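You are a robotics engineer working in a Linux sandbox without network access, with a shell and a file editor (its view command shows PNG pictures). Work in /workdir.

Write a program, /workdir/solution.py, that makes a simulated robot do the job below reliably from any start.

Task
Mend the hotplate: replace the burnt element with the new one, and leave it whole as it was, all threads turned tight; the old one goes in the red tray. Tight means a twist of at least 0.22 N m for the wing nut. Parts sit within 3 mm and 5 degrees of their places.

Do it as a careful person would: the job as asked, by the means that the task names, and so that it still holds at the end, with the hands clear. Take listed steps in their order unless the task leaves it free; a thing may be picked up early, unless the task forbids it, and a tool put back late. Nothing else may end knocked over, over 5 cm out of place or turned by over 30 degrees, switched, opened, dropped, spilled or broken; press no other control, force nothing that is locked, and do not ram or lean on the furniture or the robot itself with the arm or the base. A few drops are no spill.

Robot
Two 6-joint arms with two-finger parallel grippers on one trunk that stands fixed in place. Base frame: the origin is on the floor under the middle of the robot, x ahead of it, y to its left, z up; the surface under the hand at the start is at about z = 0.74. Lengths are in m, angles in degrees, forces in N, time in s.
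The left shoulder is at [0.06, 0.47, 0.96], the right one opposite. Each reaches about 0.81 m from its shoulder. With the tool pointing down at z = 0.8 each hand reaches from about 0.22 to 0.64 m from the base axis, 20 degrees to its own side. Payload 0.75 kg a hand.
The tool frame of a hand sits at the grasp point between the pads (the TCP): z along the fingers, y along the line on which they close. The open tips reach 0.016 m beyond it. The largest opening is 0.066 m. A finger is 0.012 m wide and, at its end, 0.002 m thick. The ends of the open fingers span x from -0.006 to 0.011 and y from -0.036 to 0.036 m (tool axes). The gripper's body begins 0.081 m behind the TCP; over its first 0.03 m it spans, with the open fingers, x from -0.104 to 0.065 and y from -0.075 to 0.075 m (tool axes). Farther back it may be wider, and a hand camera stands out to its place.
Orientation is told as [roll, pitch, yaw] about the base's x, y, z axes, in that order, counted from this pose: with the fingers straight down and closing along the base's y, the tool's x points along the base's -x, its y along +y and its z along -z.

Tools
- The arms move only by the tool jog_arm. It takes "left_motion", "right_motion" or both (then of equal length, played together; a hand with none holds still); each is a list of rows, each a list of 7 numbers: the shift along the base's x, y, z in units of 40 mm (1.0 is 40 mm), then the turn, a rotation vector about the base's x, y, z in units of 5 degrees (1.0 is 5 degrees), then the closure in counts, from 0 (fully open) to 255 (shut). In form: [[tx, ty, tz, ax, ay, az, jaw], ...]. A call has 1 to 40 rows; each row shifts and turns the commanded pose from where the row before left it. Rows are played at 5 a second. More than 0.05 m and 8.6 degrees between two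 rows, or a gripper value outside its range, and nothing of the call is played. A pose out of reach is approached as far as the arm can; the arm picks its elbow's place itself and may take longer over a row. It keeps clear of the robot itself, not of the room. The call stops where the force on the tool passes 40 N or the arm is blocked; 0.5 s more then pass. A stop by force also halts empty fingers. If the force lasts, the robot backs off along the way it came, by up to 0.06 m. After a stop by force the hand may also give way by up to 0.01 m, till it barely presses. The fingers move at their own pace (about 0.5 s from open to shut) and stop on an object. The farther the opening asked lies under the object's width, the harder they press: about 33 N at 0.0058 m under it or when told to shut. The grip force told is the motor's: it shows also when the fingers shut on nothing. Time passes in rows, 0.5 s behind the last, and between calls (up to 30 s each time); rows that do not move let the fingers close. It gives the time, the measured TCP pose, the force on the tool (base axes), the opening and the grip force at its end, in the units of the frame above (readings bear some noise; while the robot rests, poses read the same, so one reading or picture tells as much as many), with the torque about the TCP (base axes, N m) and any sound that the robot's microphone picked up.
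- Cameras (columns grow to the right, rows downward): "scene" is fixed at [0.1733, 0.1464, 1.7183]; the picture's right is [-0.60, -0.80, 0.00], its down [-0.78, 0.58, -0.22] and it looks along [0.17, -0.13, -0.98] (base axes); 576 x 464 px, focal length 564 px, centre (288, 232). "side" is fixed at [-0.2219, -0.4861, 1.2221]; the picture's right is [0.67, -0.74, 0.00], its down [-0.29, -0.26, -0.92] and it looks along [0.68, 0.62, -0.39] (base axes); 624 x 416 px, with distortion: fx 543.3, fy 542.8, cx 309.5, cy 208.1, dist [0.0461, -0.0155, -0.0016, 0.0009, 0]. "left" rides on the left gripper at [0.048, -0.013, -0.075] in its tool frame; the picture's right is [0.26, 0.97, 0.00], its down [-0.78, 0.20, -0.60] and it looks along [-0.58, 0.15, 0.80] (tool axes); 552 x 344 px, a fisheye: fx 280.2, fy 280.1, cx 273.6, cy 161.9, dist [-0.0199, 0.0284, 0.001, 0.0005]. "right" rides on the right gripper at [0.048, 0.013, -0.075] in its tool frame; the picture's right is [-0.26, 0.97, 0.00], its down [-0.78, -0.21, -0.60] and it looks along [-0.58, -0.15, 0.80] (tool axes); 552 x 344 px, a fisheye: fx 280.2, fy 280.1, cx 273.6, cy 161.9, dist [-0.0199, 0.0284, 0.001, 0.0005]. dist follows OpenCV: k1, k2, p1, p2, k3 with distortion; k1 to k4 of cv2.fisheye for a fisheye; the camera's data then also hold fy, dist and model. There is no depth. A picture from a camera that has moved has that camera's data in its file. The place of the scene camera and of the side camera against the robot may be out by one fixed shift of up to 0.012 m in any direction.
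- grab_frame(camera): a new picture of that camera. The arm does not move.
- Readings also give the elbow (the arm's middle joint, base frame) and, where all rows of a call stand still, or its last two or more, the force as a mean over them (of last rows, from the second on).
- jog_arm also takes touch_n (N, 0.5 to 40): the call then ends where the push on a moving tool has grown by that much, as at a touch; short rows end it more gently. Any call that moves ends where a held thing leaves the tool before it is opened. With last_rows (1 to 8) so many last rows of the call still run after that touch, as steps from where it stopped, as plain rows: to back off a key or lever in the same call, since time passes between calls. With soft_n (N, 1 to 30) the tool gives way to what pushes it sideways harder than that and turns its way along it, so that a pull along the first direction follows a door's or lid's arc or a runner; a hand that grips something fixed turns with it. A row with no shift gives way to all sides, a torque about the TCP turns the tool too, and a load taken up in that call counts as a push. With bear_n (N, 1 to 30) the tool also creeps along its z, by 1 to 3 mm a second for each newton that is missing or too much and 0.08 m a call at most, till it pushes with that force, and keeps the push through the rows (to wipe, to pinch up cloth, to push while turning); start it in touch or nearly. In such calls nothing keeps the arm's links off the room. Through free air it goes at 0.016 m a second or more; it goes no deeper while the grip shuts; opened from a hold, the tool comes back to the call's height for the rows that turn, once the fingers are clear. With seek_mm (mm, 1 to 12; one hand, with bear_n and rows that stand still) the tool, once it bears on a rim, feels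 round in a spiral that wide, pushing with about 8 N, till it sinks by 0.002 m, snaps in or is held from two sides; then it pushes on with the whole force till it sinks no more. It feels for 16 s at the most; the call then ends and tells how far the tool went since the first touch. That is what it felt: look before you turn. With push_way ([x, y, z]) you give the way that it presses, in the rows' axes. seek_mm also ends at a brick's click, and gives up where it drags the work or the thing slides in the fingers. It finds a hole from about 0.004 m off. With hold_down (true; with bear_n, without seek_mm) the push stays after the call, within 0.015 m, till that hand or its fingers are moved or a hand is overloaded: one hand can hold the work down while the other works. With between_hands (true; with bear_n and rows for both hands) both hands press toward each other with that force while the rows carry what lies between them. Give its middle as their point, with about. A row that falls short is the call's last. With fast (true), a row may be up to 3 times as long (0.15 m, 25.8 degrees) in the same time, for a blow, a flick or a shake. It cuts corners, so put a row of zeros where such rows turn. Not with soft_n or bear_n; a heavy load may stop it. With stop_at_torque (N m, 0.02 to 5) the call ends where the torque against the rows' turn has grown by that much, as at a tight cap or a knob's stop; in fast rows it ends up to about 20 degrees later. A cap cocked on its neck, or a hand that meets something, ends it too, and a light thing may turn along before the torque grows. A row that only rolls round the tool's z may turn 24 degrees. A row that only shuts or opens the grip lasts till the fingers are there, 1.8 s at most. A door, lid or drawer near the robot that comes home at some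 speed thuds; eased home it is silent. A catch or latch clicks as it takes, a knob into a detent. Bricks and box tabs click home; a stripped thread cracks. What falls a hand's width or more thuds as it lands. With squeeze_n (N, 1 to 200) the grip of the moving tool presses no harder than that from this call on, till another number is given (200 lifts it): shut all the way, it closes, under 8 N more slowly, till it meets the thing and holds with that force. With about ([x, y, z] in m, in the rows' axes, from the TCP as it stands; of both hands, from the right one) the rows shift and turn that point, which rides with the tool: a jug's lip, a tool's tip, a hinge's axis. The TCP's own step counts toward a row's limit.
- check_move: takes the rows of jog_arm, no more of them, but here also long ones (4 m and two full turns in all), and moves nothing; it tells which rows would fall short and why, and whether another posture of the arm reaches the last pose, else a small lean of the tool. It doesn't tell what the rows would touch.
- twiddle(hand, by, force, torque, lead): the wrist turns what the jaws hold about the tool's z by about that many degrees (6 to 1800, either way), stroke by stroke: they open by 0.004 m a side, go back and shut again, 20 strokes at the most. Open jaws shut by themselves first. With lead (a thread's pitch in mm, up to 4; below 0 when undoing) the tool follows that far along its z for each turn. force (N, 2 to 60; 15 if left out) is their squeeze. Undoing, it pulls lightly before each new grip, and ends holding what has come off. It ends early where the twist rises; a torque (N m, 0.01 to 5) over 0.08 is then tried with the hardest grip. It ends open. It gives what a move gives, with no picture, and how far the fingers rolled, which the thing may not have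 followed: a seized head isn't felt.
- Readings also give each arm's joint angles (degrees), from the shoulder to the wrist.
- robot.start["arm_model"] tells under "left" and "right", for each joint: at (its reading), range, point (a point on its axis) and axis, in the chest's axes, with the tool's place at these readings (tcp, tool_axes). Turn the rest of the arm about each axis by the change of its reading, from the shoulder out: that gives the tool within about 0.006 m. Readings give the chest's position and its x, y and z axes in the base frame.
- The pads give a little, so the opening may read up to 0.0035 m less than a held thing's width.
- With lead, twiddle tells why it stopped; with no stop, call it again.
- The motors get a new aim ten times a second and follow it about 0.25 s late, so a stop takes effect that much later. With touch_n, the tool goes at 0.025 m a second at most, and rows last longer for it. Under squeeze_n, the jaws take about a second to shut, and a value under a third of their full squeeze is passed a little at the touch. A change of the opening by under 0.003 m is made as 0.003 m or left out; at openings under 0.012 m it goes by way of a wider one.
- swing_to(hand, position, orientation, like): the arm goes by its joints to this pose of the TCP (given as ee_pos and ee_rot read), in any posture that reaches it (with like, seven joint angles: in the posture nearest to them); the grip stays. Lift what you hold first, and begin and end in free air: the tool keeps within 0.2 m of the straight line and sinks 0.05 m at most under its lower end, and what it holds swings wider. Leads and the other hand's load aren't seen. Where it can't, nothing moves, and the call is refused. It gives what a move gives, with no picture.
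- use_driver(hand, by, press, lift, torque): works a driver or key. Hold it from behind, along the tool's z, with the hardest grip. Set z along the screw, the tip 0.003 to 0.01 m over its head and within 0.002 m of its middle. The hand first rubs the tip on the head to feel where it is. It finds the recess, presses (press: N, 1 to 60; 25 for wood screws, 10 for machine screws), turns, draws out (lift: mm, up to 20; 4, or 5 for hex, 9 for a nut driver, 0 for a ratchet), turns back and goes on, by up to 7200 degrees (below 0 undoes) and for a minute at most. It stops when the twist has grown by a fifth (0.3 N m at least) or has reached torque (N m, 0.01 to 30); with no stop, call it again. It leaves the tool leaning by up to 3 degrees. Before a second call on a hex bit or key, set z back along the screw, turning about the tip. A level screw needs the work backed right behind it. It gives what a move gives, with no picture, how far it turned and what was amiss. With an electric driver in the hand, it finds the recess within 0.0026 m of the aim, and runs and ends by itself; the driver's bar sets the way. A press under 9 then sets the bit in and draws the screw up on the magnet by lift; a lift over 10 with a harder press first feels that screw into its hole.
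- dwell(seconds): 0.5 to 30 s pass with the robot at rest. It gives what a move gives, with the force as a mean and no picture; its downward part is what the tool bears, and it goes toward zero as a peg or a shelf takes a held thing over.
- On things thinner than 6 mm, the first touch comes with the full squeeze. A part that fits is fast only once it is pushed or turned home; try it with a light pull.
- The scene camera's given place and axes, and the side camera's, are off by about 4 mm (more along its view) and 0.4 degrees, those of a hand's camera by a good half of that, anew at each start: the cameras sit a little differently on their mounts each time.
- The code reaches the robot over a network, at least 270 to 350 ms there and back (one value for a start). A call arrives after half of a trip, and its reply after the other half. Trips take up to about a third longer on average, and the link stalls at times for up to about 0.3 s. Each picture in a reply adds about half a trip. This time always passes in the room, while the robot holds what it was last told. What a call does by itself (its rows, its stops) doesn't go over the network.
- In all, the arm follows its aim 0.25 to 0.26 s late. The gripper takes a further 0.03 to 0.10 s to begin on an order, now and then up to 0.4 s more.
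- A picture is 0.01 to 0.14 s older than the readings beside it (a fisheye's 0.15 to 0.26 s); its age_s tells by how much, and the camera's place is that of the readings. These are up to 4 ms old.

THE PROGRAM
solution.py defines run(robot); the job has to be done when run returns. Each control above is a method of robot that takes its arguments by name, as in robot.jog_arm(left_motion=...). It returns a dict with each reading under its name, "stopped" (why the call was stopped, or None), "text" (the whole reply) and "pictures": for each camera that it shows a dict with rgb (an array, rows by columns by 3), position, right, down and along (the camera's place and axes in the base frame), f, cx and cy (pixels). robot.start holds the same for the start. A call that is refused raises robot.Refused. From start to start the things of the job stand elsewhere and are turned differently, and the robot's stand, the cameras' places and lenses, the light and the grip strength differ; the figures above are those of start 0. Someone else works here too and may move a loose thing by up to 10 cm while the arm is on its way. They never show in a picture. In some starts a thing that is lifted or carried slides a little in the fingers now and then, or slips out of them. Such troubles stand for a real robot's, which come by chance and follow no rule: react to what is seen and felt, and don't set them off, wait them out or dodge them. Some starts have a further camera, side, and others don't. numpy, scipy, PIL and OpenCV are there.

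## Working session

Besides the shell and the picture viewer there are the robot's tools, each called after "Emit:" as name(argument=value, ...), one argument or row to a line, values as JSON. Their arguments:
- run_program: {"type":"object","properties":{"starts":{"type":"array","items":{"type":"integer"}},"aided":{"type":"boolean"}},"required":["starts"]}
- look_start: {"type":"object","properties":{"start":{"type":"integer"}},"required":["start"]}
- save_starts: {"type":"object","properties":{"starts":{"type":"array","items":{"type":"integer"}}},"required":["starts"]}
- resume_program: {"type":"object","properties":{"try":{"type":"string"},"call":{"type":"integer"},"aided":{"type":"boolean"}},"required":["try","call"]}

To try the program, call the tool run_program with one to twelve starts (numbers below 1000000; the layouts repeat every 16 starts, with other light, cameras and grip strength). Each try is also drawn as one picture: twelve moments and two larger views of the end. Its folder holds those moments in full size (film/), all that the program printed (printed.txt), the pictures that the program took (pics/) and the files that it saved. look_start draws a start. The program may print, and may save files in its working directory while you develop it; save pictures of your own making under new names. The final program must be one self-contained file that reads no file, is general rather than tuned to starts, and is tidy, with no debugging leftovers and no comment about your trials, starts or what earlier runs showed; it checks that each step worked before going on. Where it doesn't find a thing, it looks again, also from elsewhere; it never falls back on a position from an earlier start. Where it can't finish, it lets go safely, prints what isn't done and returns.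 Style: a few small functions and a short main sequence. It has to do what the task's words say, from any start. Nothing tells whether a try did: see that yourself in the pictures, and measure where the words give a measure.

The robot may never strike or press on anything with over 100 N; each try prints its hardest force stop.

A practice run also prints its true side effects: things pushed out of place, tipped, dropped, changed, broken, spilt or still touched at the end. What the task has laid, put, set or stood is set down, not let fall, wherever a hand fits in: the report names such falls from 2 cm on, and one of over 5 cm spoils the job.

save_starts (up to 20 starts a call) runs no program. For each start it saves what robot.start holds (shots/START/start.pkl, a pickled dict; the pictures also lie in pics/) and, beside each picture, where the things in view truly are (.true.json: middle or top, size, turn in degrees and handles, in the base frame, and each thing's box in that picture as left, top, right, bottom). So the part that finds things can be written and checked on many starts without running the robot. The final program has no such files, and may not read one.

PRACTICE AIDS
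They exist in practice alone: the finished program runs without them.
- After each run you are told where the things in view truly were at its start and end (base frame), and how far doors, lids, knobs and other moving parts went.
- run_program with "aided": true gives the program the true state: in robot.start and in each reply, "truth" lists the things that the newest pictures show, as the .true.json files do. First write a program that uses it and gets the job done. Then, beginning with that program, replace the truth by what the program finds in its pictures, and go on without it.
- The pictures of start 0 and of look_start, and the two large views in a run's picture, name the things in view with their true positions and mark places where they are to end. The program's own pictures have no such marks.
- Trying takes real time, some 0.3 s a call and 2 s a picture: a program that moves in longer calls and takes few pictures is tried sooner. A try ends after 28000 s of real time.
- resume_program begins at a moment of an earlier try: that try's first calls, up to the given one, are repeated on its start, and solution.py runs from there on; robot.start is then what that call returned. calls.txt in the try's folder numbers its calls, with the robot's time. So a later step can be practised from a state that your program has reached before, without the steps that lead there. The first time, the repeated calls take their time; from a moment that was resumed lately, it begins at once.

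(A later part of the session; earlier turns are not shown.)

View /workdir/tmp/scene_0.png

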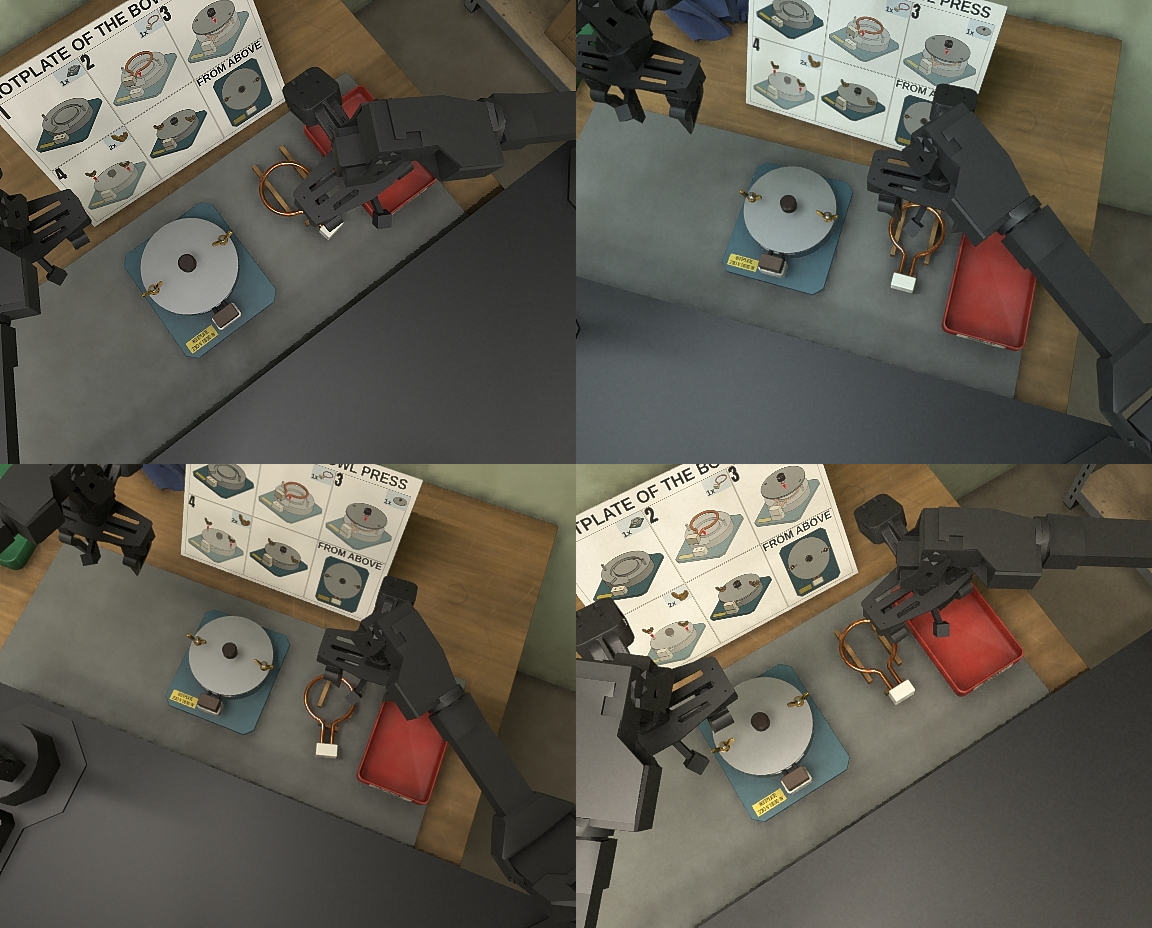

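View /workdir/tmp/scene_4.png

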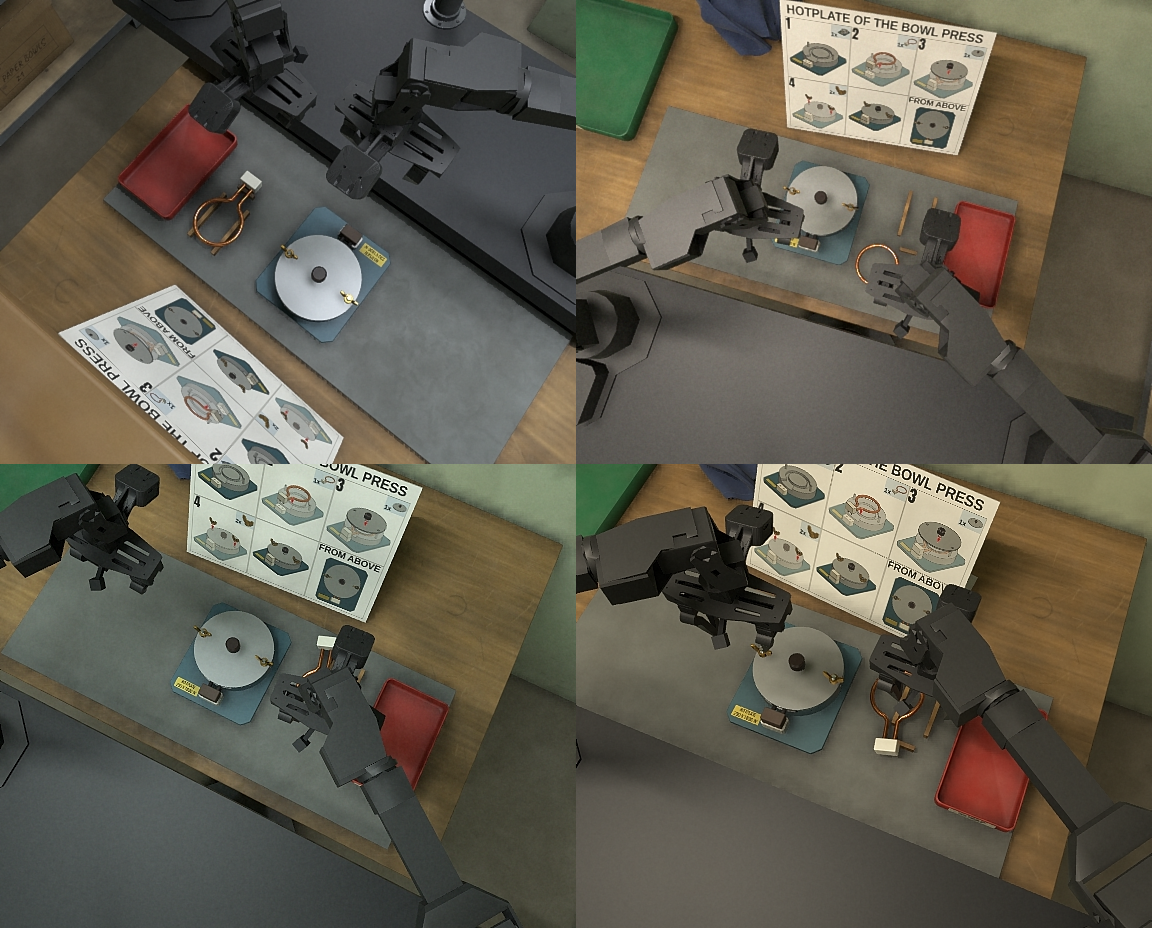

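View /workdir/tmp/scene_8.png

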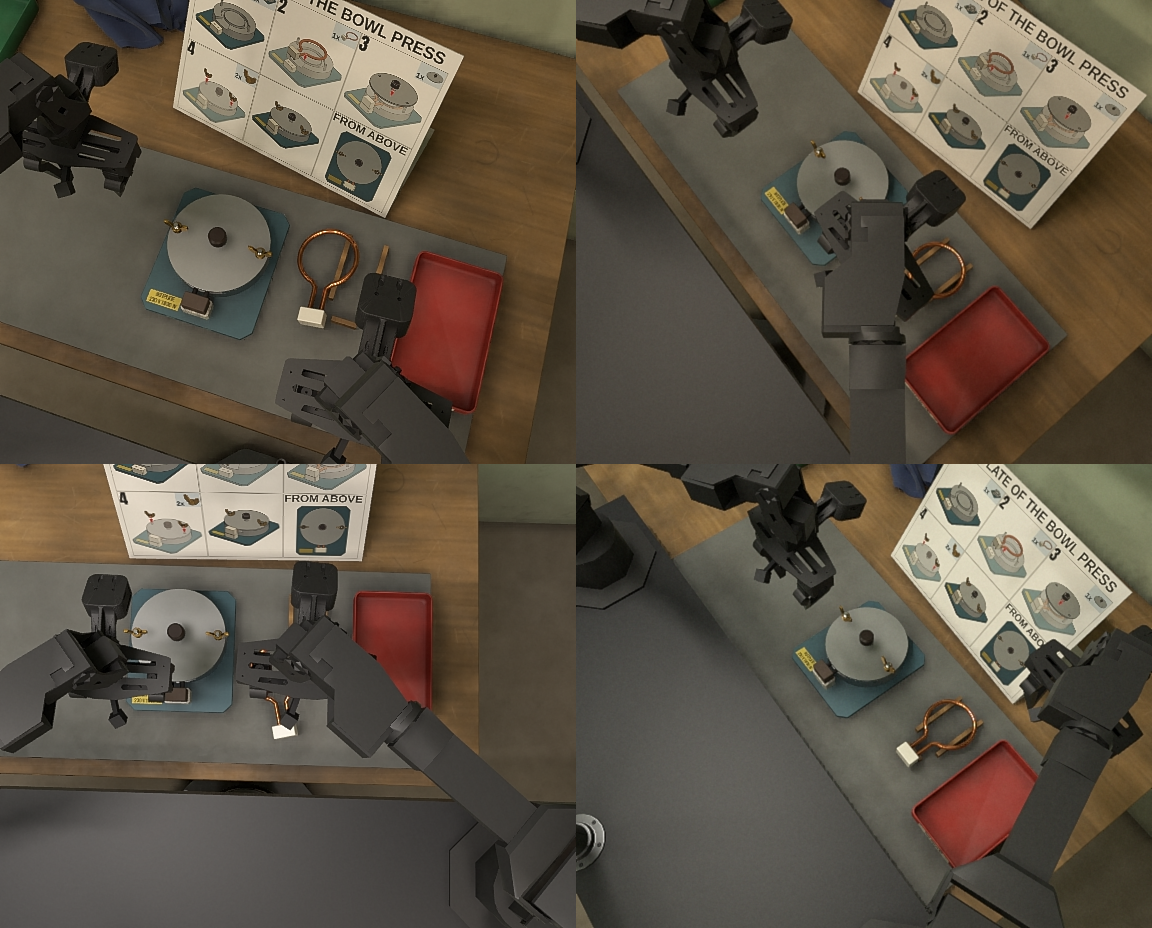

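View /workdir/tmp/scene_12.png

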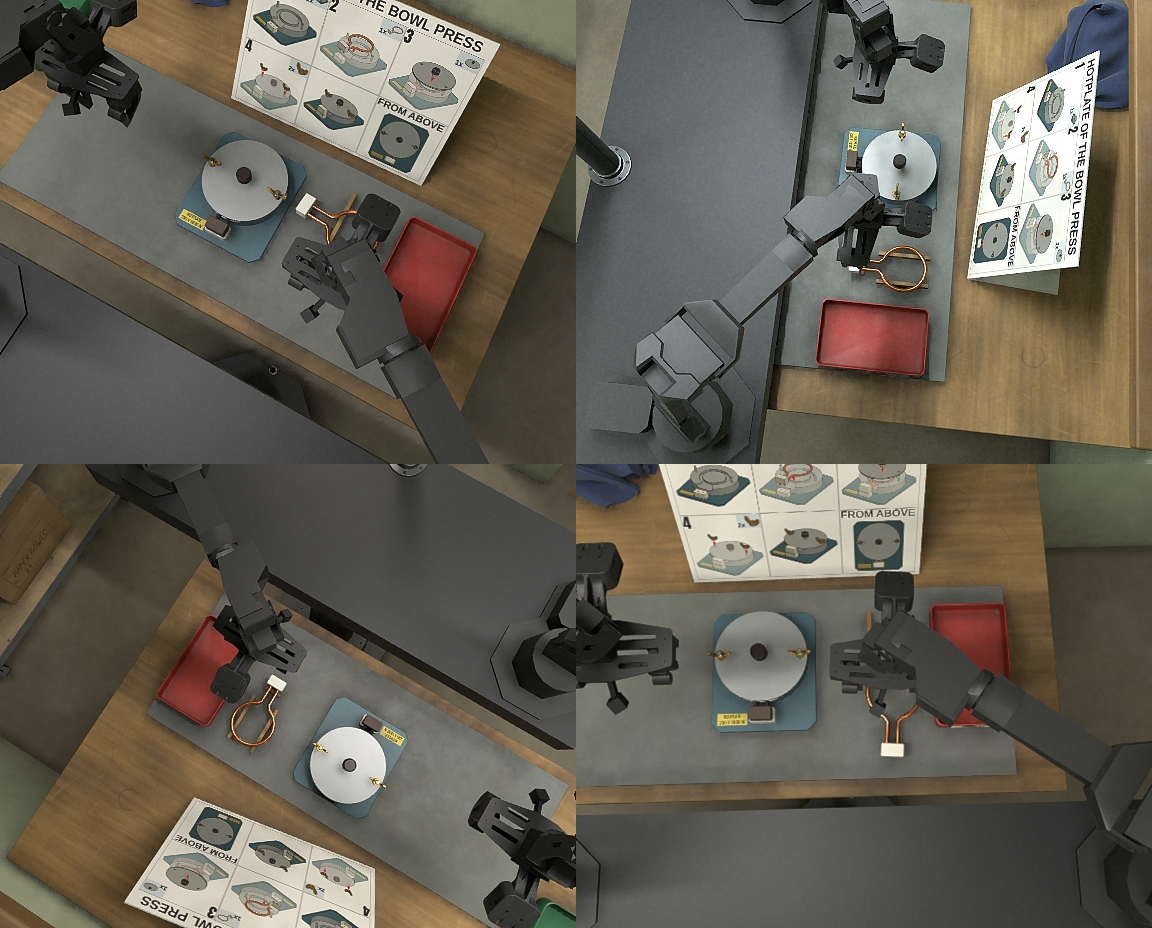

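```bash
cd /workdir; python3 -c "
import cv2
a=cv2.imread('shots/0/pics/000_scene.png'); b=cv2.imread('shots/8/pics/000_scene.png')
cv2.imwrite('tmp/a.png',cv2.resize(b[0:350,130:480],None,fx=3.5,fy=3.5,interpolation=cv2.INTER_CUBIC))
a=cv2.imread('shots/0/pics/000_right.png')
cv2.imwrite('tmp/b.png',cv2.resize(a[::-1,::-1],None,fx=2.5,fy=2.5,interpolation=cv2.INTER_CUBIC))
a=cv2.imread('shots/0/pics/000_side.png')
cv2.imwrite('tmp/c.png',cv2.resize(a[80:400,160:530],None,fx=3.5,fy=3.5,interpolation=cv2.INTER_CUBIC))
"
```

```text
(no output)
```

View /workdir/tmp/a.png

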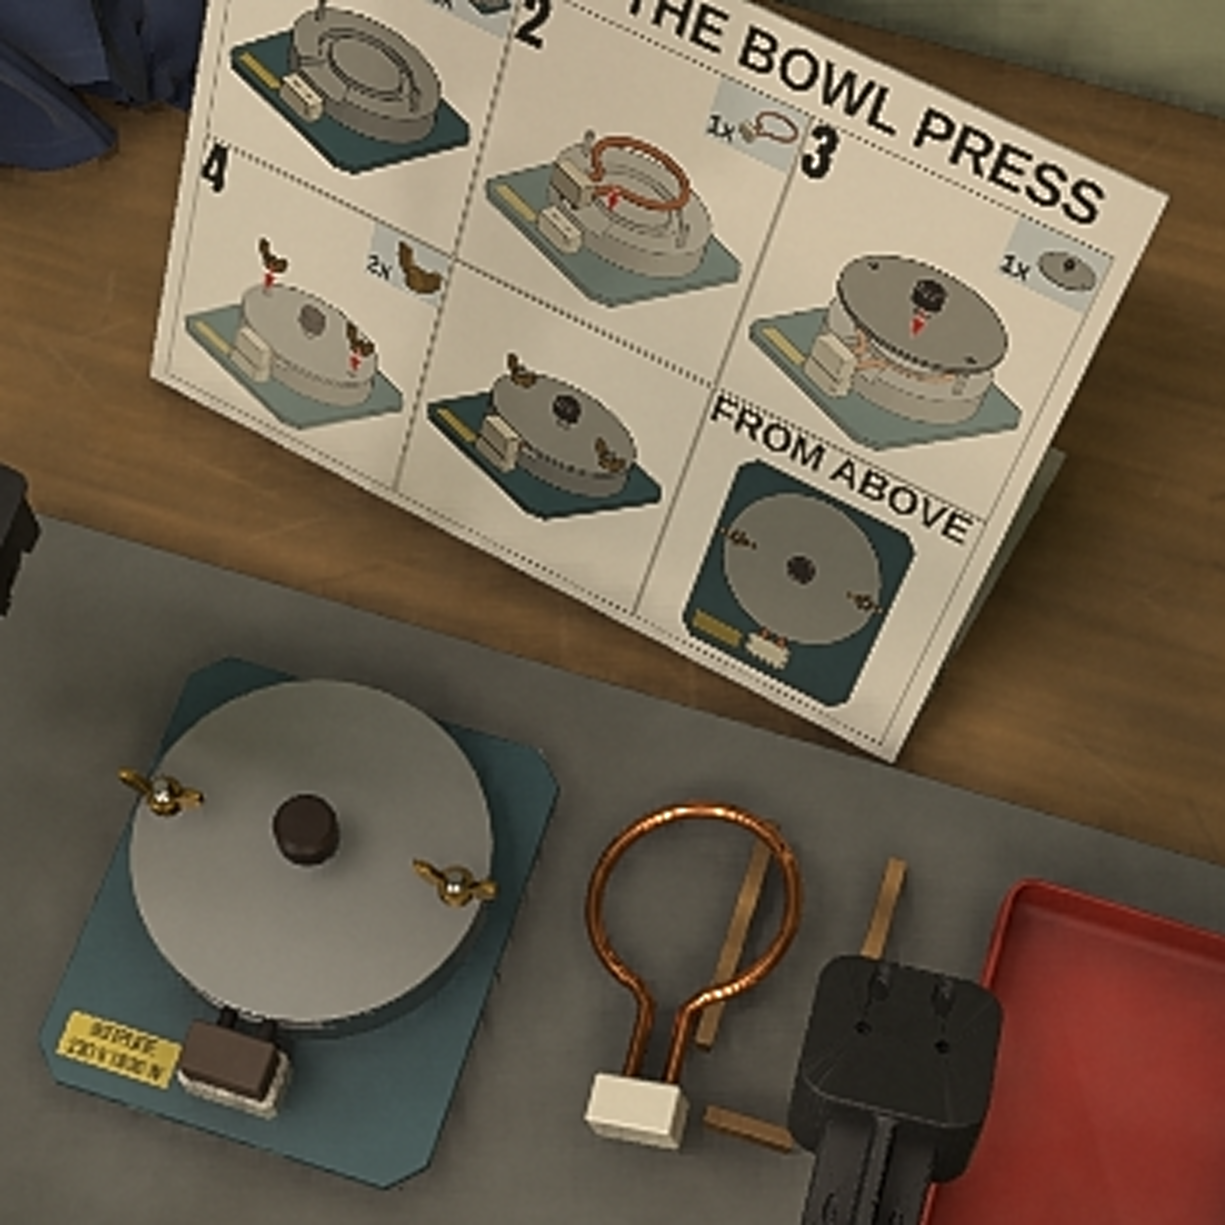

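View /workdir/tmp/b.png

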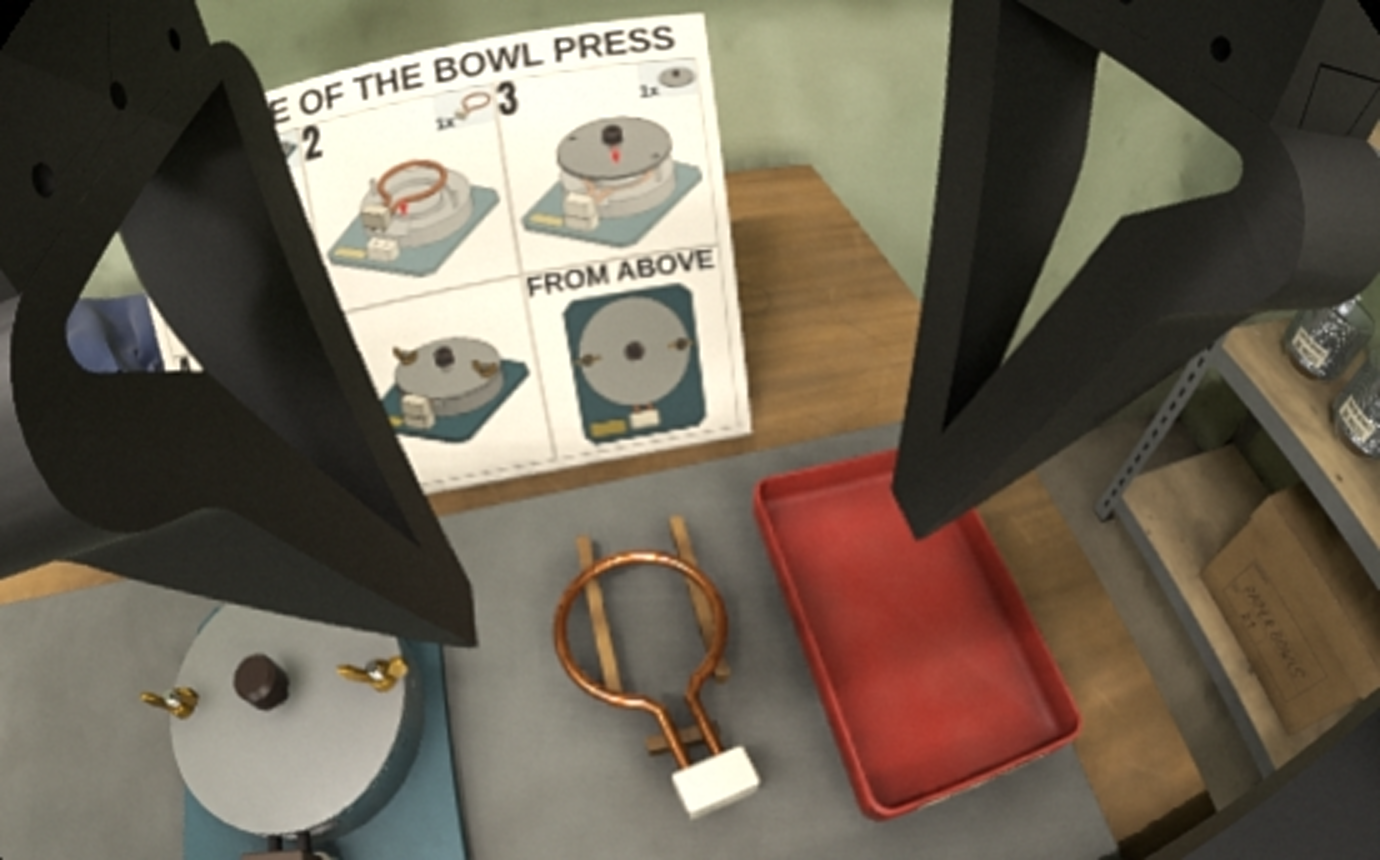

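View /workdir/tmp/c.png

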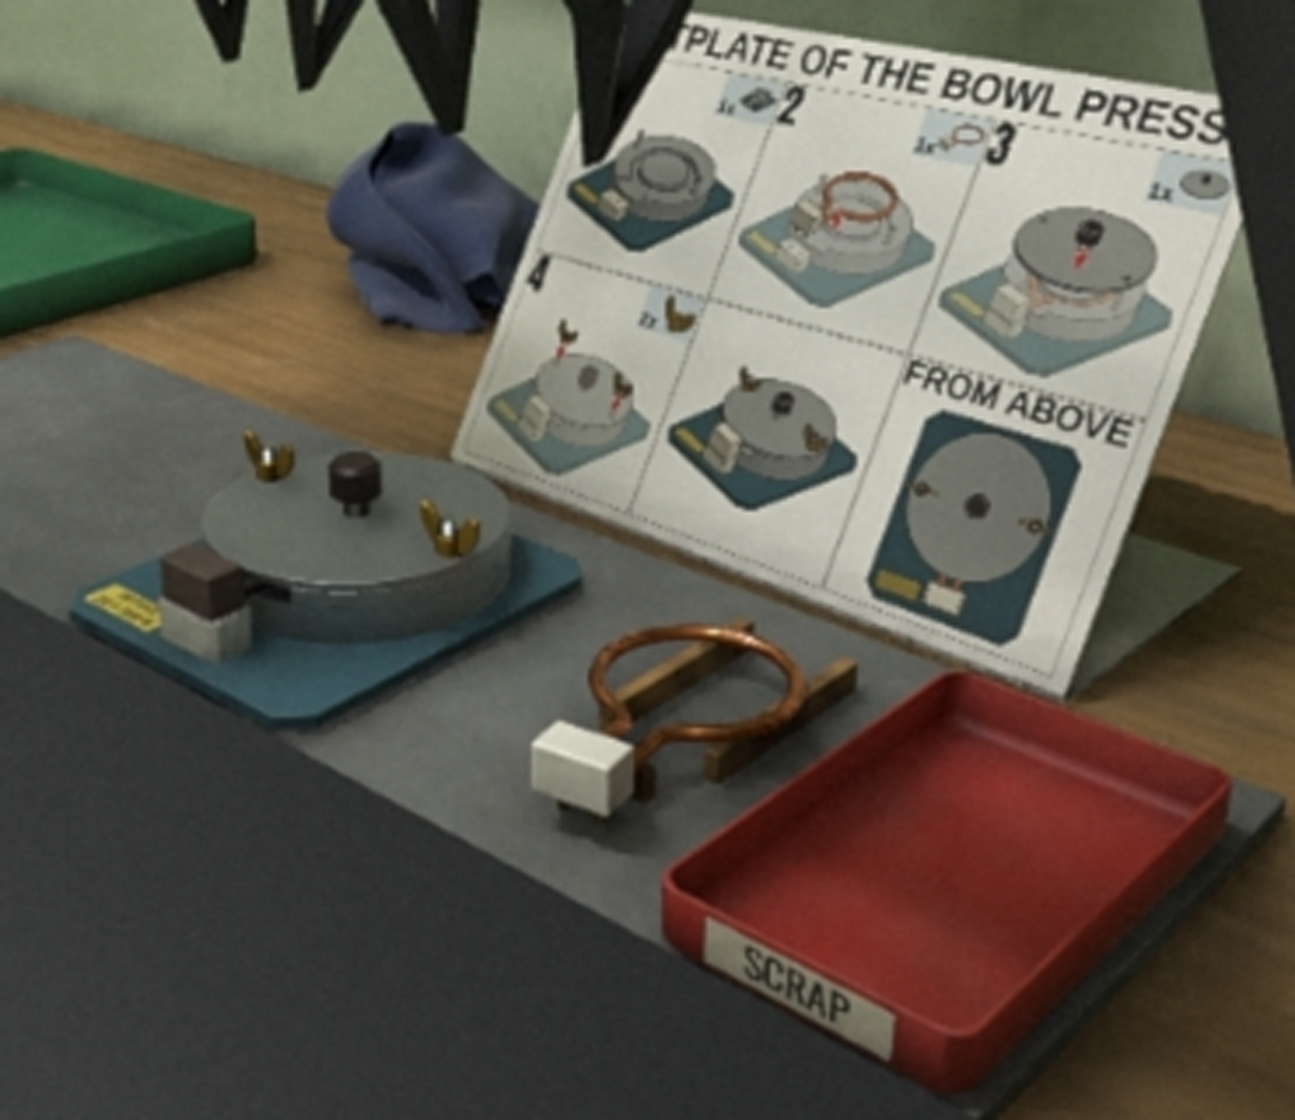

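```bash
cd /workdir; cat > solution.py <<'E'
import numpy as np, pickle, os, time
from scipy.spatial.transform import Rotation as Rot
R0=np.diag([-1.,1,-1])
def rot(rpy): return Rot.from_euler('xyz',rpy,degrees=True).as_matrix()@R0
LOG=[]
class Arm:
    def __init__(s,robot,side):
        s.r=robot; s.side=side; s.jaw=0; s.last=robot.start
        s.p=np.array(s.last[side+'_ee_pos']); s.R=rot(s.last[side+'_ee_rot'])
    def go(s,p,R,jaw=None,step=0.03,hold=2,**kw):
        if jaw is not None: s.jaw=jaw
        d=np.array(p)-s.p; w=Rot.from_matrix(R@s.R.T).as_rotvec(degrees=True)
        n=max(1,int(np.ceil(max(np.linalg.norm(d)/step,np.linalg.norm(w)/7))))
        rows=[[*(d/n/0.04),*(w/n/5),s.jaw]]*n+[[0]*6+[s.jaw]]*hold
        s.last=s.r.jog_arm(**{s.side+'_motion':[[float(x) for x in r] for r in rows]},**kw)
        s.p=np.array(p,float); s.R=R
        L=s.last
        print('go',np.round(p,4),'->',L[s.side+'_ee_pos'],L[s.side+'_ee_rot'],L[s.side+'_contact_force'],L['stopped'],L['t'],list(L['pictures']))
        return L
def run(robot):
    print(os.getcwd(), [a for a in dir(robot) if not a.startswith('_')])
    T={t['name']:t for t in robot.start['truth']}
    print(robot.start['truth'])
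    c=np.array(T['plate cover']['centre'])
    L=Arm(robot,'left'); Rr=Arm(robot,'right')
    Rr.go([0.3,-0.3,1.0],rot([0,0,0]))
    print(Rr.last['text'])
    def snap(cam='left'):
        r=robot.grab_frame(camera=cam); LOG.append(r); return r
    for p,yaw in [([-0.05,0,0.15],0),([-0.05,0,0.08],0),([-0.1,0,0.05],0),([0,0.068,0.06],0),([0,0.068,0.035],0),([0,0.068,0.035],45),([0,0.068,0.035],90),([0,0.068,0.035],-90),([0,0.068,0.05],0),([0,-0.068,0.05],0),([0,-0.068,0.035],0)]:
        L.go(c+p,rot([0,0,yaw])); r=snap()
    print(r['text'])
    L.go(c+[0,0,0.1],rot([0,0,0]),jaw=128); snap()
    L.go(c+[0,0,0.1],rot([0,0,0]),jaw=255,hold=4); snap(); snap('scene'); snap('side')
    e=np.array(T['new element']['centre'])
    Rr.go(e+[-0.05,0,0.12],rot([0,0,0])); snap('right')
    Rr.go(e+[-0.07,0,0.06],rot([0,0,0])); snap('right')
    Rr.go(e+[-0.07,-0.05,0.08],rot([30,0,60])); snap('right')
    pickle.dump(LOG,open('log.pkl','wb'))
E
```

```text
(no output)
```

Emit:
run_program(
  starts=[0],
  aided=true,
)

```text
start 0: the program ran to its end; ended at 52 s after 35 calls; force stops 0; side effects: none; picture: runs/002_start0/film.png
truly, at the start (base frame, m): new element middle [0.373, -0.037, 0.774], turned -80.0 degrees; plate cover middle [0.39, 0.18, 0.808], turned -90.0 degrees; wing nut middle [0.39, 0.248, 0.806], turned -90.0 degrees; wing nut middle [0.39, 0.112, 0.806], turned -90.0 degrees; burnt element middle [0.359, 0.18, 0.788], turned -90.0 degrees; hot tray top [0.37, -0.187, 0.756], turned -90.0 degrees; hotplate middle [0.37, 0.18, 0.783], turned -90.0 degrees; repair board middle [0.35, 0.18, 0.754], turned -90.0 degrees; red tray middle [0.37, -0.187, 0.767], turned -90.0 degrees; hotplate leaflet middle [0.648, 0.064,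 0.873], turned -91.0 degrees
truly, at the end (base frame, m): new element middle [0.373, -0.037, 0.774], turned -80.0 degrees; plate cover middle [0.39, 0.18, 0.808], turned -90.0 degrees; wing nut middle [0.39, 0.248, 0.806], turned -90.0 degrees; wing nut middle [0.39, 0.112, 0.806], turned -90.0 degrees; burnt element middle [0.359, 0.18, 0.788], turned -90.0 degrees; hot tray top [0.37, -0.187, 0.756], turned -90.0 degrees; hotplate middle [0.37, 0.18, 0.783], turned -90.0 degrees; red tray middle [0.37, -0.187, 0.767], turned -90.0 degrees; repair board middle [0.35, 0.18, 0.754], turned -90.0 degrees; hotplate leaflet middle [0.648, 0.064, 0.873], turned -91.0 degrees
.3  1. ] -> [0.2988, -0.3008, 1.003] [0.3, 0.7, 0.1] [6.2, 6.0, 3.3] None 2.9 []
t: 2.9
left_ee_pos: [0.4556, 0.3105, 1.0109]
left_ee_rot: [0.4, 0.5, -0.2]
left_contact_force: [-2.3, 1.3, -0.7]
left_mean force: [-2.21, 1.08, -1.43]
left_moment: [-0.12, -0.14, 0.01]
left_grip_width: 0.0659
left_gripper_force: 0.1
left_joint angles: [22.1, 13.9, 0.0, 81.1, -0.2, 85.6, 21.9]
left_elbow: [0.18, 0.421, 1.237]
right_ee_pos: [0.2988, -0.3008, 1.003]
right_ee_rot: [0.3, 0.7, 0.1]
right_contact_force: [6.2, 6.0, 3.3]
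right_mean force: [6.46, 4.96, 2.38]
right_moment: [-0.24, 0.23, -0.02]
right_grip_width: 0.0659
right_gripper_force: 0.0
right_joint angles: [34.9, -11.0, 0.0, 113.2, 0.7, 78.3, 34.6]
right_elbow: [0.061, -0.4691, 1.266]
right joints allow a turn about the tool's z of: [140.0, -210.0]
chest position: [0.0, 0.0002, 0.9601]
chest axes: [[1.0, 0.0, 0.0], [0.0, 1.0, 0.0], [0.0, 0.0, 1.0]]
go [0.34  0.18  0.958] -> [0.3399, 0.1809, 0.9589] [0.6, 0.0, 0.0] [4.1, -3.3, 2.0] None 5.5 []
go [0.34  0.18  0.888] -> [0.3395, 0.1804, 0.8963] [-0.2, -0.7, 0.0] [1.0, -0.9, 4.0] None 7.7 []
go [0.29  0.18  0.858] -> [0.2889, 0.1839, 0.8537] [1.4, 0.5, 0.1] [7.3, -8.1, -2.1] None 9.9 []
go [0.39  0.248 0.868] -> [0.3863, 0.2498, 0.8728] [0.0, -0.5, 0.0] [-8.1, 5.3, -0.1] None 12.5 []
go [0.39  0.248 0.843] -> [0.3884, 0.2481, 0.8509] [-0.3, -0.9, 0.0] [0.3, -1.7, 4.0] None 14.3 []
go [0.39  0.248 0.843] -> [0.387, 0.2508, 0.8483] [0.3, -0.9, 44.6] [-7.1, 4.8, 1.4] None 17.4 []
go [0.39  0.248 0.843] -> [0.3871, 0.2504, 0.8483] [0.3, -1.5, 89.7] [-4.8, 3.9, 1.2] None 20.4 []
go [0.39  0.248 0.843] -> [0.3861, 0.2496, 0.8444] [-1.1, -0.7, -89.7] [-5.6, 3.2, -0.7] None 27.2 []
go [0.39  0.248 0.858] -> [0.3838, 0.2525, 0.8491] [1.2, 1.1, -0.1] [0.5, 0.9, -6.0] None 31.4 []
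go [0.39  0.112 0.858] -> [0.3881, 0.1158, 0.8617] [0.3, -0.5, -0.2] [-7.5, 9.4, 0.3] None 34.1 []
go [0.39  0.112 0.843] -> [0.3902, 0.1135, 0.8504] [0.0, -0.7, -0.1] [1.1, -1.4, 3.7] None 35.9 []
taken
go [0.39  0.18  0.908] -> [0.3881, 0.1799, 0.8985] [1.2, 0.5, -0.1] [9.3, -9.1, -3.2] None 38.3 []
go [0.39  0.18  0.908] -> [0.3873, 0.1811, 0.8992] [1.2, 0.5, -0.1] [9.8, -8.6, -2.0] None 40.8 []
go [ 0.323 -0.037  0.894] -> [0.3209, -0.0409, 0.8973] [0.7, -0.1, 0.1] [-5.1, -9.5, -1.9] None 45.3 []
go [ 0.303 -0.037  0.834] -> [0.3019, -0.0399, 0.8422] [0.9, -0.2, 0.0] [0.9, 1.2, 2.9] None 47.5 []
go [ 0.303 -0.087  0.854] -> [0.2996, -0.0905, 0.8587] [31.1, 0.1, 59.4] [-7.4, -6.5, 0.4] None 51.1 []
```

```bash
cd /workdir; ls -R runs/002_start0 | head -100; head -c 1500 runs/002_start0/printed.txt; cat runs/002_start0/calls.txt | head -20
```

```text
runs/002_start0:
calls.txt
film
film.png
log.pkl
pics
printed.txt
solution.py

runs/002_start0/film:
00_0s.png
01_5s.png
02_13s.png
03_13s.png
04_18s.png
05_27s.png
06_34s.png
07_41s.png
08_41s.png
09_41s.png
10_47s.png
11_52s.png

runs/002_start0/pics:
000_left.json
000_left.png
000_right.json
000_right.png
000_scene.json
000_scene.png
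000_side.json
000_side.png
004_left.json
004_left.png
006_left.json
006_left.png
008_left.json
008_left.png
011_left.json
011_left.png
013_left.json
013_left.png
015_left.json
015_left.png
018_left.json
018_left.png
021_left.json
021_left.png
023_left.json
023_left.png
026_left.json
026_left.png
028_left.json
028_left.png
030_left.json
030_left.png
033_left.json
033_left.png
034_scene.json
034_scene.png
035_side.json
035_side.png
037_right.json
037_right.png
040_right.json
040_right.png
042_right.json
042_right.png
/workdir/runs/002_start0 ['Refused', 'start']
[{'name': 'new element', 'centre': [0.373, -0.037, 0.774], 'size': [0.103, 0.164, 0.036], 'yaw': -80.0, 'tilt': 0, 'foot_top_z': [0.756, 0.792]}, {'name': 'plate cover', 'centre': [0.39, 0.18, 0.808], 'size': [0.16, 0.16, 0.035], 'yaw': -90.0, 'tilt': 0, 'foot_top_z': [0.79, 0.825]}, {'name': 'wing nut', 'centre': [0.39, 0.248, 0.806], 'size': [0.038, 0.016, 0.022], 'yaw': -90.0, 'tilt': 0, 'foot_top_z': [0.795, 0.817]}, {'name': 'wing nut', 'centre': [0.39, 0.112, 0.806], 'size': [0.038, 0.016, 0.022], 'yaw': -90.0, 'tilt': 0, 'foot_top_z': [0.795, 0.817]}, {'name': 'burnt element', 'centre': [0.359, 0.18, 0.788], 'size': [0.103, 0.164, 0.036], 'yaw': -90.0, 'tilt': 0, 'foot_top_z': [0.77, 0.806]}, {'name': 'hot tray', 'top': [0.37, -0.187, 0.756], 'size': [0.129, 0.214], 'yaw': -90.0}, {'name': 'hotplate', 'centre': [0.37, 0.18, 0.783], 'size': [0.184, 0.216, 0.062], 'yaw': -90.0, 'tilt': 0, 'foot_top_z': [0.752, 0.814]}, {'name': 'repair board', 'centre': [0.35, 0.18, 0.754], 'size': [0.88, 0.35, 0.028], 'yaw': -90.0, 'tilt': 0, 'foot_top_z': [0.74, 0.768]}, {'name': 'red tray', 'centre': [0.37, -0.187, 0.767], 'size': [0.135, 0.22, 0.03], 'yaw': -90.0, 'tilt': 0, 'foot_top_z': [0.752, 0.782]}, {'name': 'hotplate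 leaflet', 'centre': [0.648, 0.064, 0.873], 'size': [0.42, 0.193, 0.265], 'yaw': -91.0, 'tilt': 0, 'foot_top_z': [0.74, 1.005]}]
go [ 0.3 -0.3  1. ] -> [0.2988, -0.3008, 1.003] [0.3, 0.7, 0.1] [6.2, 6.0, 3.3] None 2.9 [1 2.9 s jog_arm
2 5.5 s jog_arm
3 5.8 s grab_frame
4 7.7 s jog_arm
5 8.0 s grab_frame
6 9.9 s jog_arm
7 10.2 s grab_frame
8 12.5 s jog_arm
9 12.8 s grab_frame
10 14.3 s jog_arm
11 14.6 s grab_frame
12 17.4 s jog_arm
13 17.6 s grab_frame
14 20.4 s jog_arm
15 20.7 s grab_frame
16 27.2 s jog_arm
17 27.5 s grab_frame
18 31.4 s jog_arm
19 31.7 s grab_frame
20 34.1 s jog_arm
```

```bash
cd /workdir; cat > dev/mont.py <<'E'
import sys, cv2, numpy as np, os
# usage: mont.py out cols scale files...
out,cols,sc=sys.argv[1],int(sys.argv[2]),float(sys.argv[3])
ims=[]
for f in sys.argv[4:]:
    a=cv2.imread(f); a=cv2.resize(a,None,fx=sc,fy=sc,interpolation=cv2.INTER_CUBIC if sc>1 else cv2.INTER_AREA)
    cv2.putText(a,os.path.basename(f)[:-4],(4,14),0,0.5,(0,255,255),1); ims.append(a)
H=max(a.shape[0] for a in ims); W=max(a.shape[1] for a in ims)
rows=(len(ims)+cols-1)//cols
m=np.zeros((rows*H,cols*W,3),np.uint8)
for i,a in enumerate(ims): m[i//cols*H:i//cols*H+a.shape[0],i%cols*W:i%cols*W+a.shape[1]]=a
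cv2.imwrite(out,m)
E
python3 dev/mont.py tmp/a.png 3 1 runs/002_start0/pics/0{04,06,08,11,13,15,18,21,23,28,30,33}_left.png; python3 dev/mont.py tmp/b.png 2 1.3 runs/002_start0/pics/0{37,40,42}_right.png;  python3 -c "
import pickle
L=pickle.load(open('runs/002_start0/log.pkl','rb'))
print({k:(v if k!='pictures' else {c:{a:b for a,b in p.items() if a!='rgb'} for c,p in v.items()}) for k,v in L[4].items()})"
```

```text
{'stopped': None, 'text': 'taken', 'taken': '', 'truth': [{'name': 'new element', 'centre': [0.373, -0.037, 0.774], 'size': [0.103, 0.164, 0.036], 'yaw': -80.0, 'tilt': 0, 'foot_top_z': [0.756, 0.792]}, {'name': 'plate cover', 'centre': [0.39, 0.18, 0.808], 'size': [0.16, 0.16, 0.035], 'yaw': -90.0, 'tilt': 0, 'foot_top_z': [0.79, 0.825]}, {'name': 'wing nut', 'centre': [0.39, 0.248, 0.806], 'size': [0.038, 0.016, 0.022], 'yaw': -90.0, 'tilt': 0, 'foot_top_z': [0.795, 0.817]}, {'name': 'wing nut', 'centre': [0.39, 0.112, 0.806], 'size': [0.038, 0.016, 0.022], 'yaw': -90.0, 'tilt': 0, 'foot_top_z': [0.795, 0.817]}, {'name': 'burnt element', 'centre': [0.359, 0.18, 0.788], 'size': [0.103, 0.164, 0.036], 'yaw': -90.0, 'tilt': 0, 'foot_top_z': [0.77, 0.806]}, {'name': 'hot tray', 'top': [0.37, -0.187, 0.756], 'size': [0.129, 0.214], 'yaw': -90.0}, {'name': 'hotplate', 'centre': [0.37, 0.18, 0.783], 'size': [0.184, 0.216, 0.062], 'yaw': -90.0, 'tilt': 0, 'foot_top_z': [0.752, 0.814]}, {'name': 'repair board', 'centre': [0.35, 0.18, 0.754], 'size': [0.88, 0.35, 0.028], 'yaw': -90.0, 'tilt': 0, 'foot_top_z': [0.74, 0.768]}, {'name': 'red tray', 'centre': [0.37, -0.187, 0.767], 'size': [0.135, 0.22, 0.03], 'yaw': -90.0, 'tilt': 0, 'foot_top_z': [0.752, 0.782]}, {'name': 'hotplate leaflet', 'centre': [0.648, 0.064, 0.873], 'size': [0.42, 0.193, 0.265], 'yaw': -91.0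, 'tilt': 0, 'foot_top_z': [0.74, 1.005]}], 'pictures': {'left': {'position': array([0.3405, 0.235 , 0.9249]), 'right': array([-0.2561,  0.9666, -0.0089]), 'down': array([0.7653, 0.2084, 0.609 ]), 'along': array([ 0.5905,  0.1491, -0.7931]), 'f': 280.2, 'cx': 273.6, 'cy': 161.9, 'fy': 280.1, 'dist': array([-0.0199,  0.0284,  0.001 ,  0.0005]), 'model': 'fisheye', 'age_s': 0.248}}}
```

View /workdir/tmp/a.png

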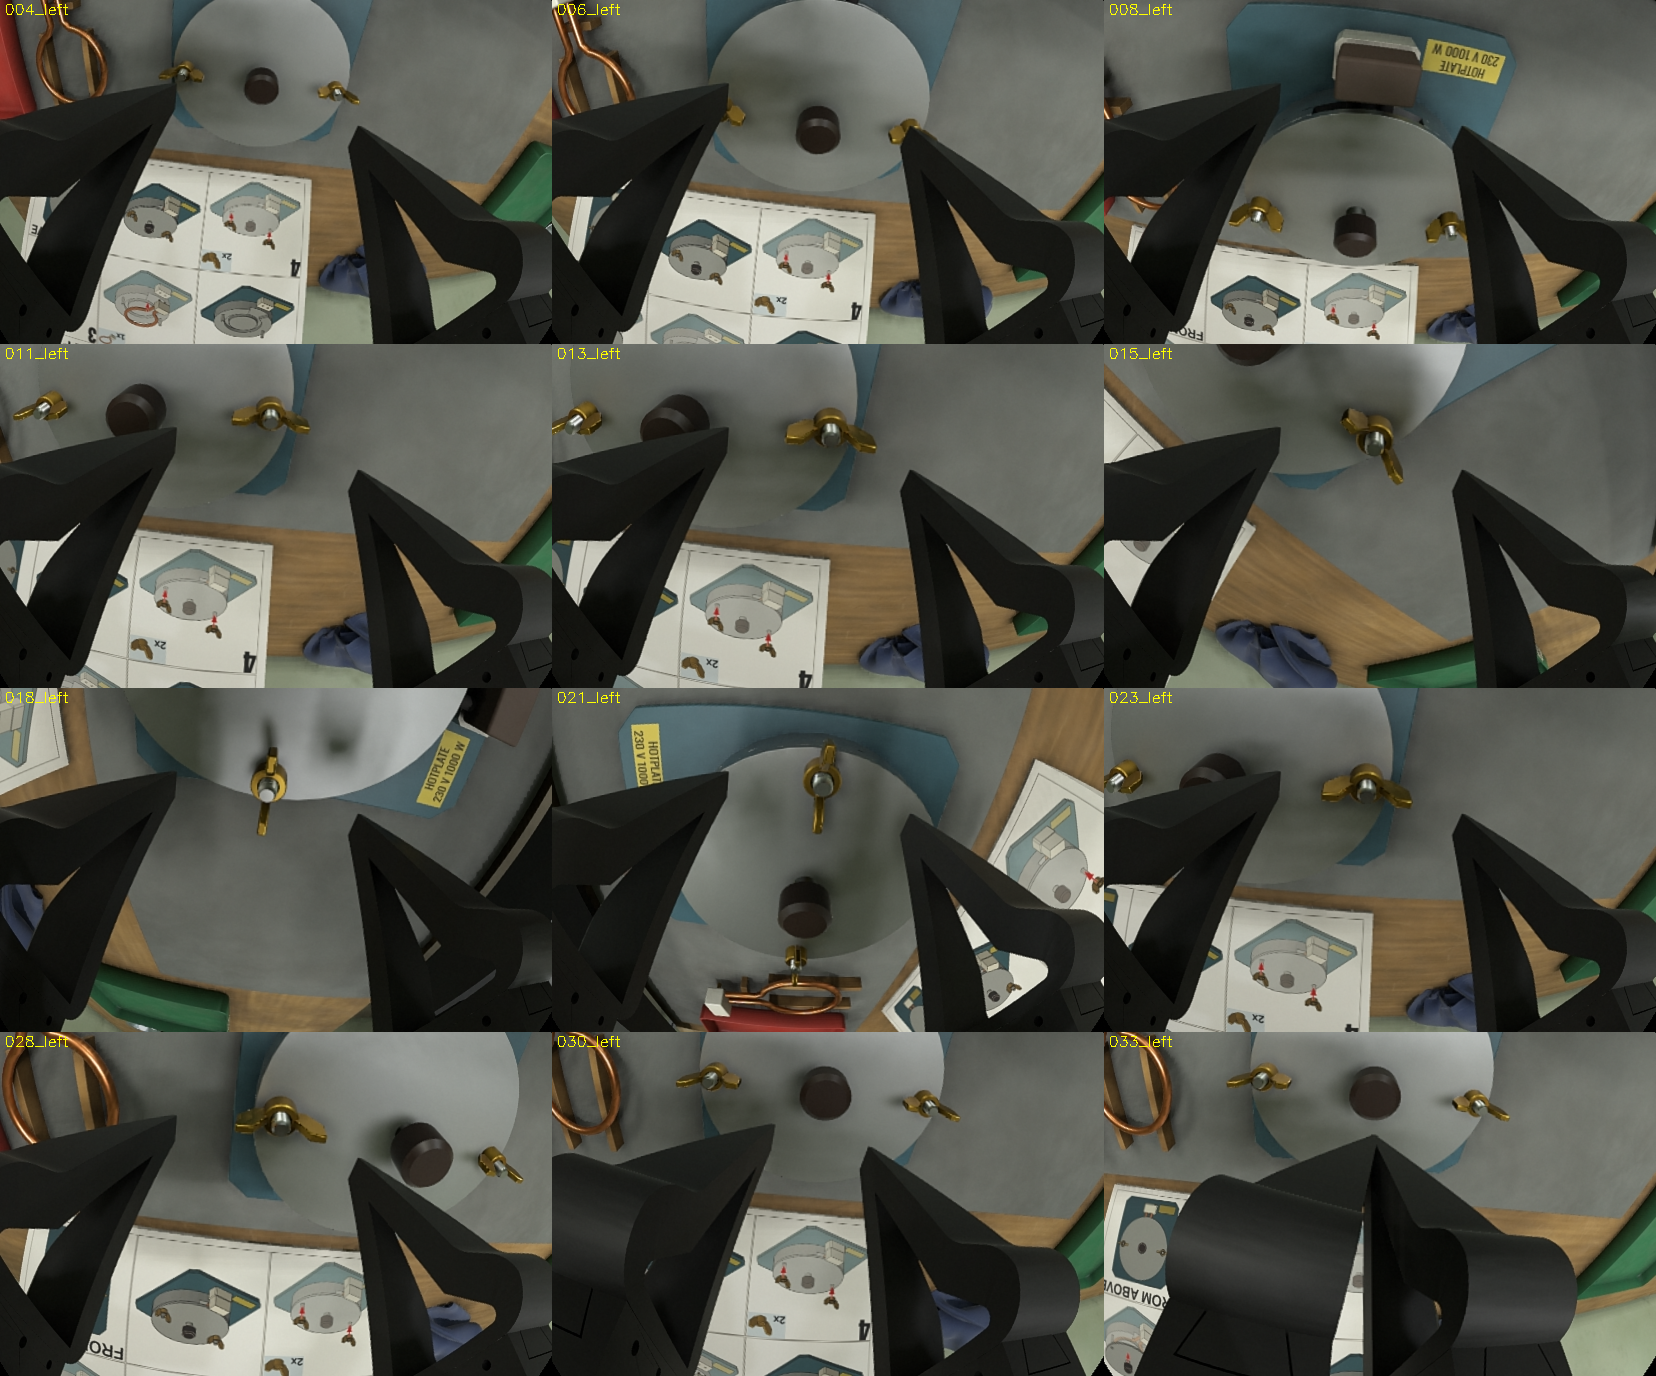

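View /workdir/tmp/b.png

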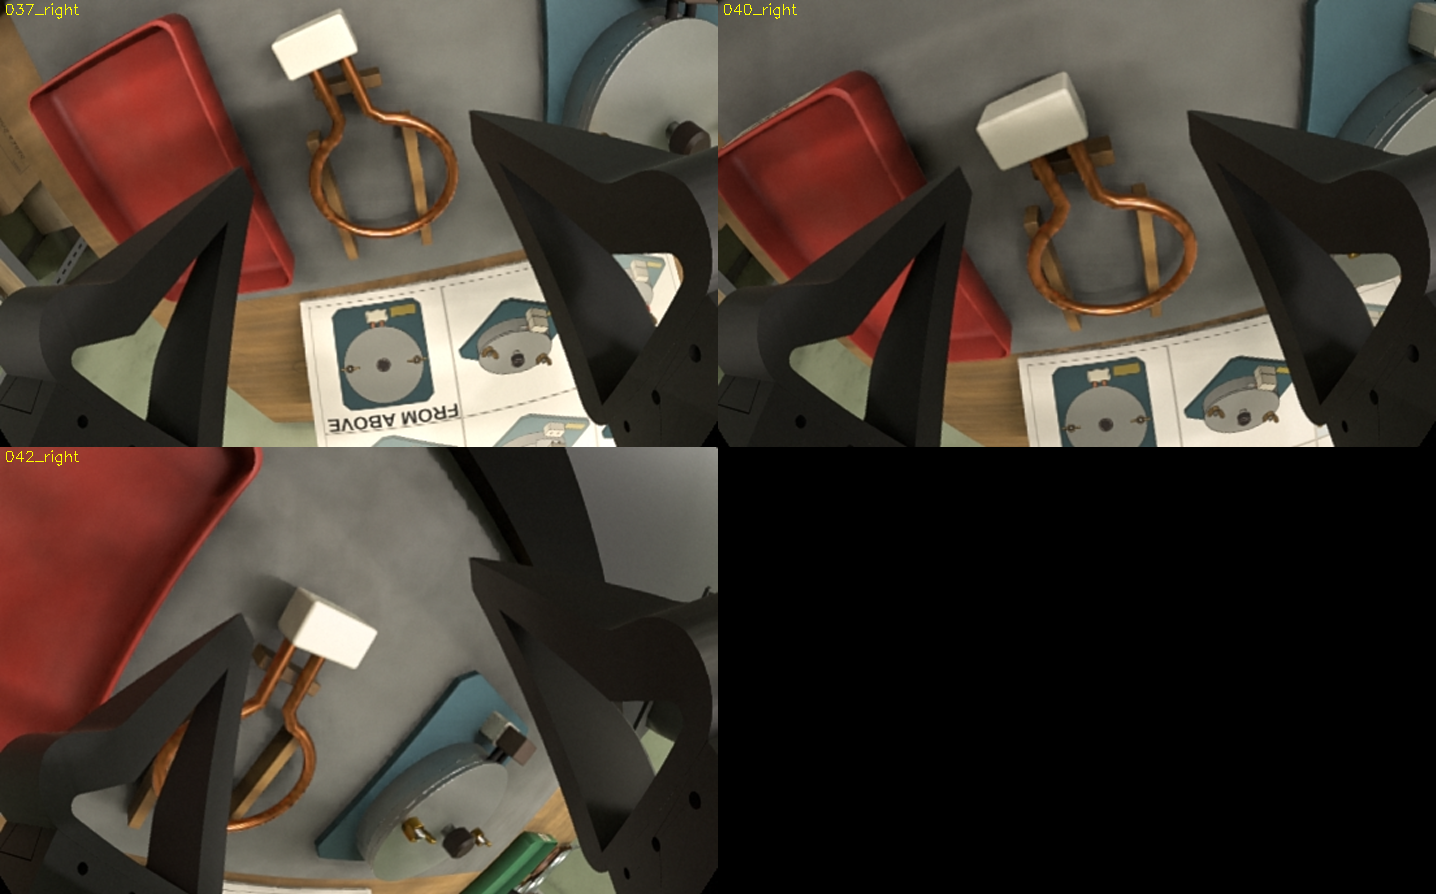

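```bash
cd /workdir; cat > dev/crop.py <<'E'
import sys, cv2, numpy as np, os
# usage: crop.py out cols scale file:x,y,w,h ...
out,cols,sc=sys.argv[1],int(sys.argv[2]),float(sys.argv[3])
ims=[]
for s in sys.argv[4:]:
    f,b=s.split(':'); x,y,w,h=map(int,b.split(','))
    a=cv2.imread(f)[y:y+h,x:x+w]
    a=(255*(a/255.)**float(os.environ.get('G',0.8))).astype(np.uint8)
    a=cv2.resize(a,None,fx=sc,fy=sc,interpolation=cv2.INTER_CUBIC)
    cv2.putText(a,os.path.basename(f)[:-4]+f' {x},{y}',(4,14),0,0.5,(0,255,255),1); ims.append(a)
H=max(a.shape[0] for a in ims); W=max(a.shape[1] for a in ims)
rows=(len(ims)+cols-1)//cols
m=np.zeros((rows*H,cols*W,3),np.uint8)
for i,a in enumerate(ims): m[i//cols*H:i//cols*H+a.shape[0],i%cols*W:i%cols*W+a.shape[1]]=a
cv2.imwrite(out,m)
E
P=runs/002_start0/pics; python3 dev/crop.py tmp/a.png 3 4 $P/013_left.png:220,45,120,100 $P/015_left.png:210,50,120,100 $P/018_left.png:210,50,120,100 $P/008_left.png:100,170,120,100 $P/008_left.png:195,180,120,100 $P/021_left.png:190,180,120,120 $P/008_left.png:210,15,120,110 $P/042_right.png:300,190,120,140 $P/028_left.png:370,80,160,100
```

```text
(no output)
```

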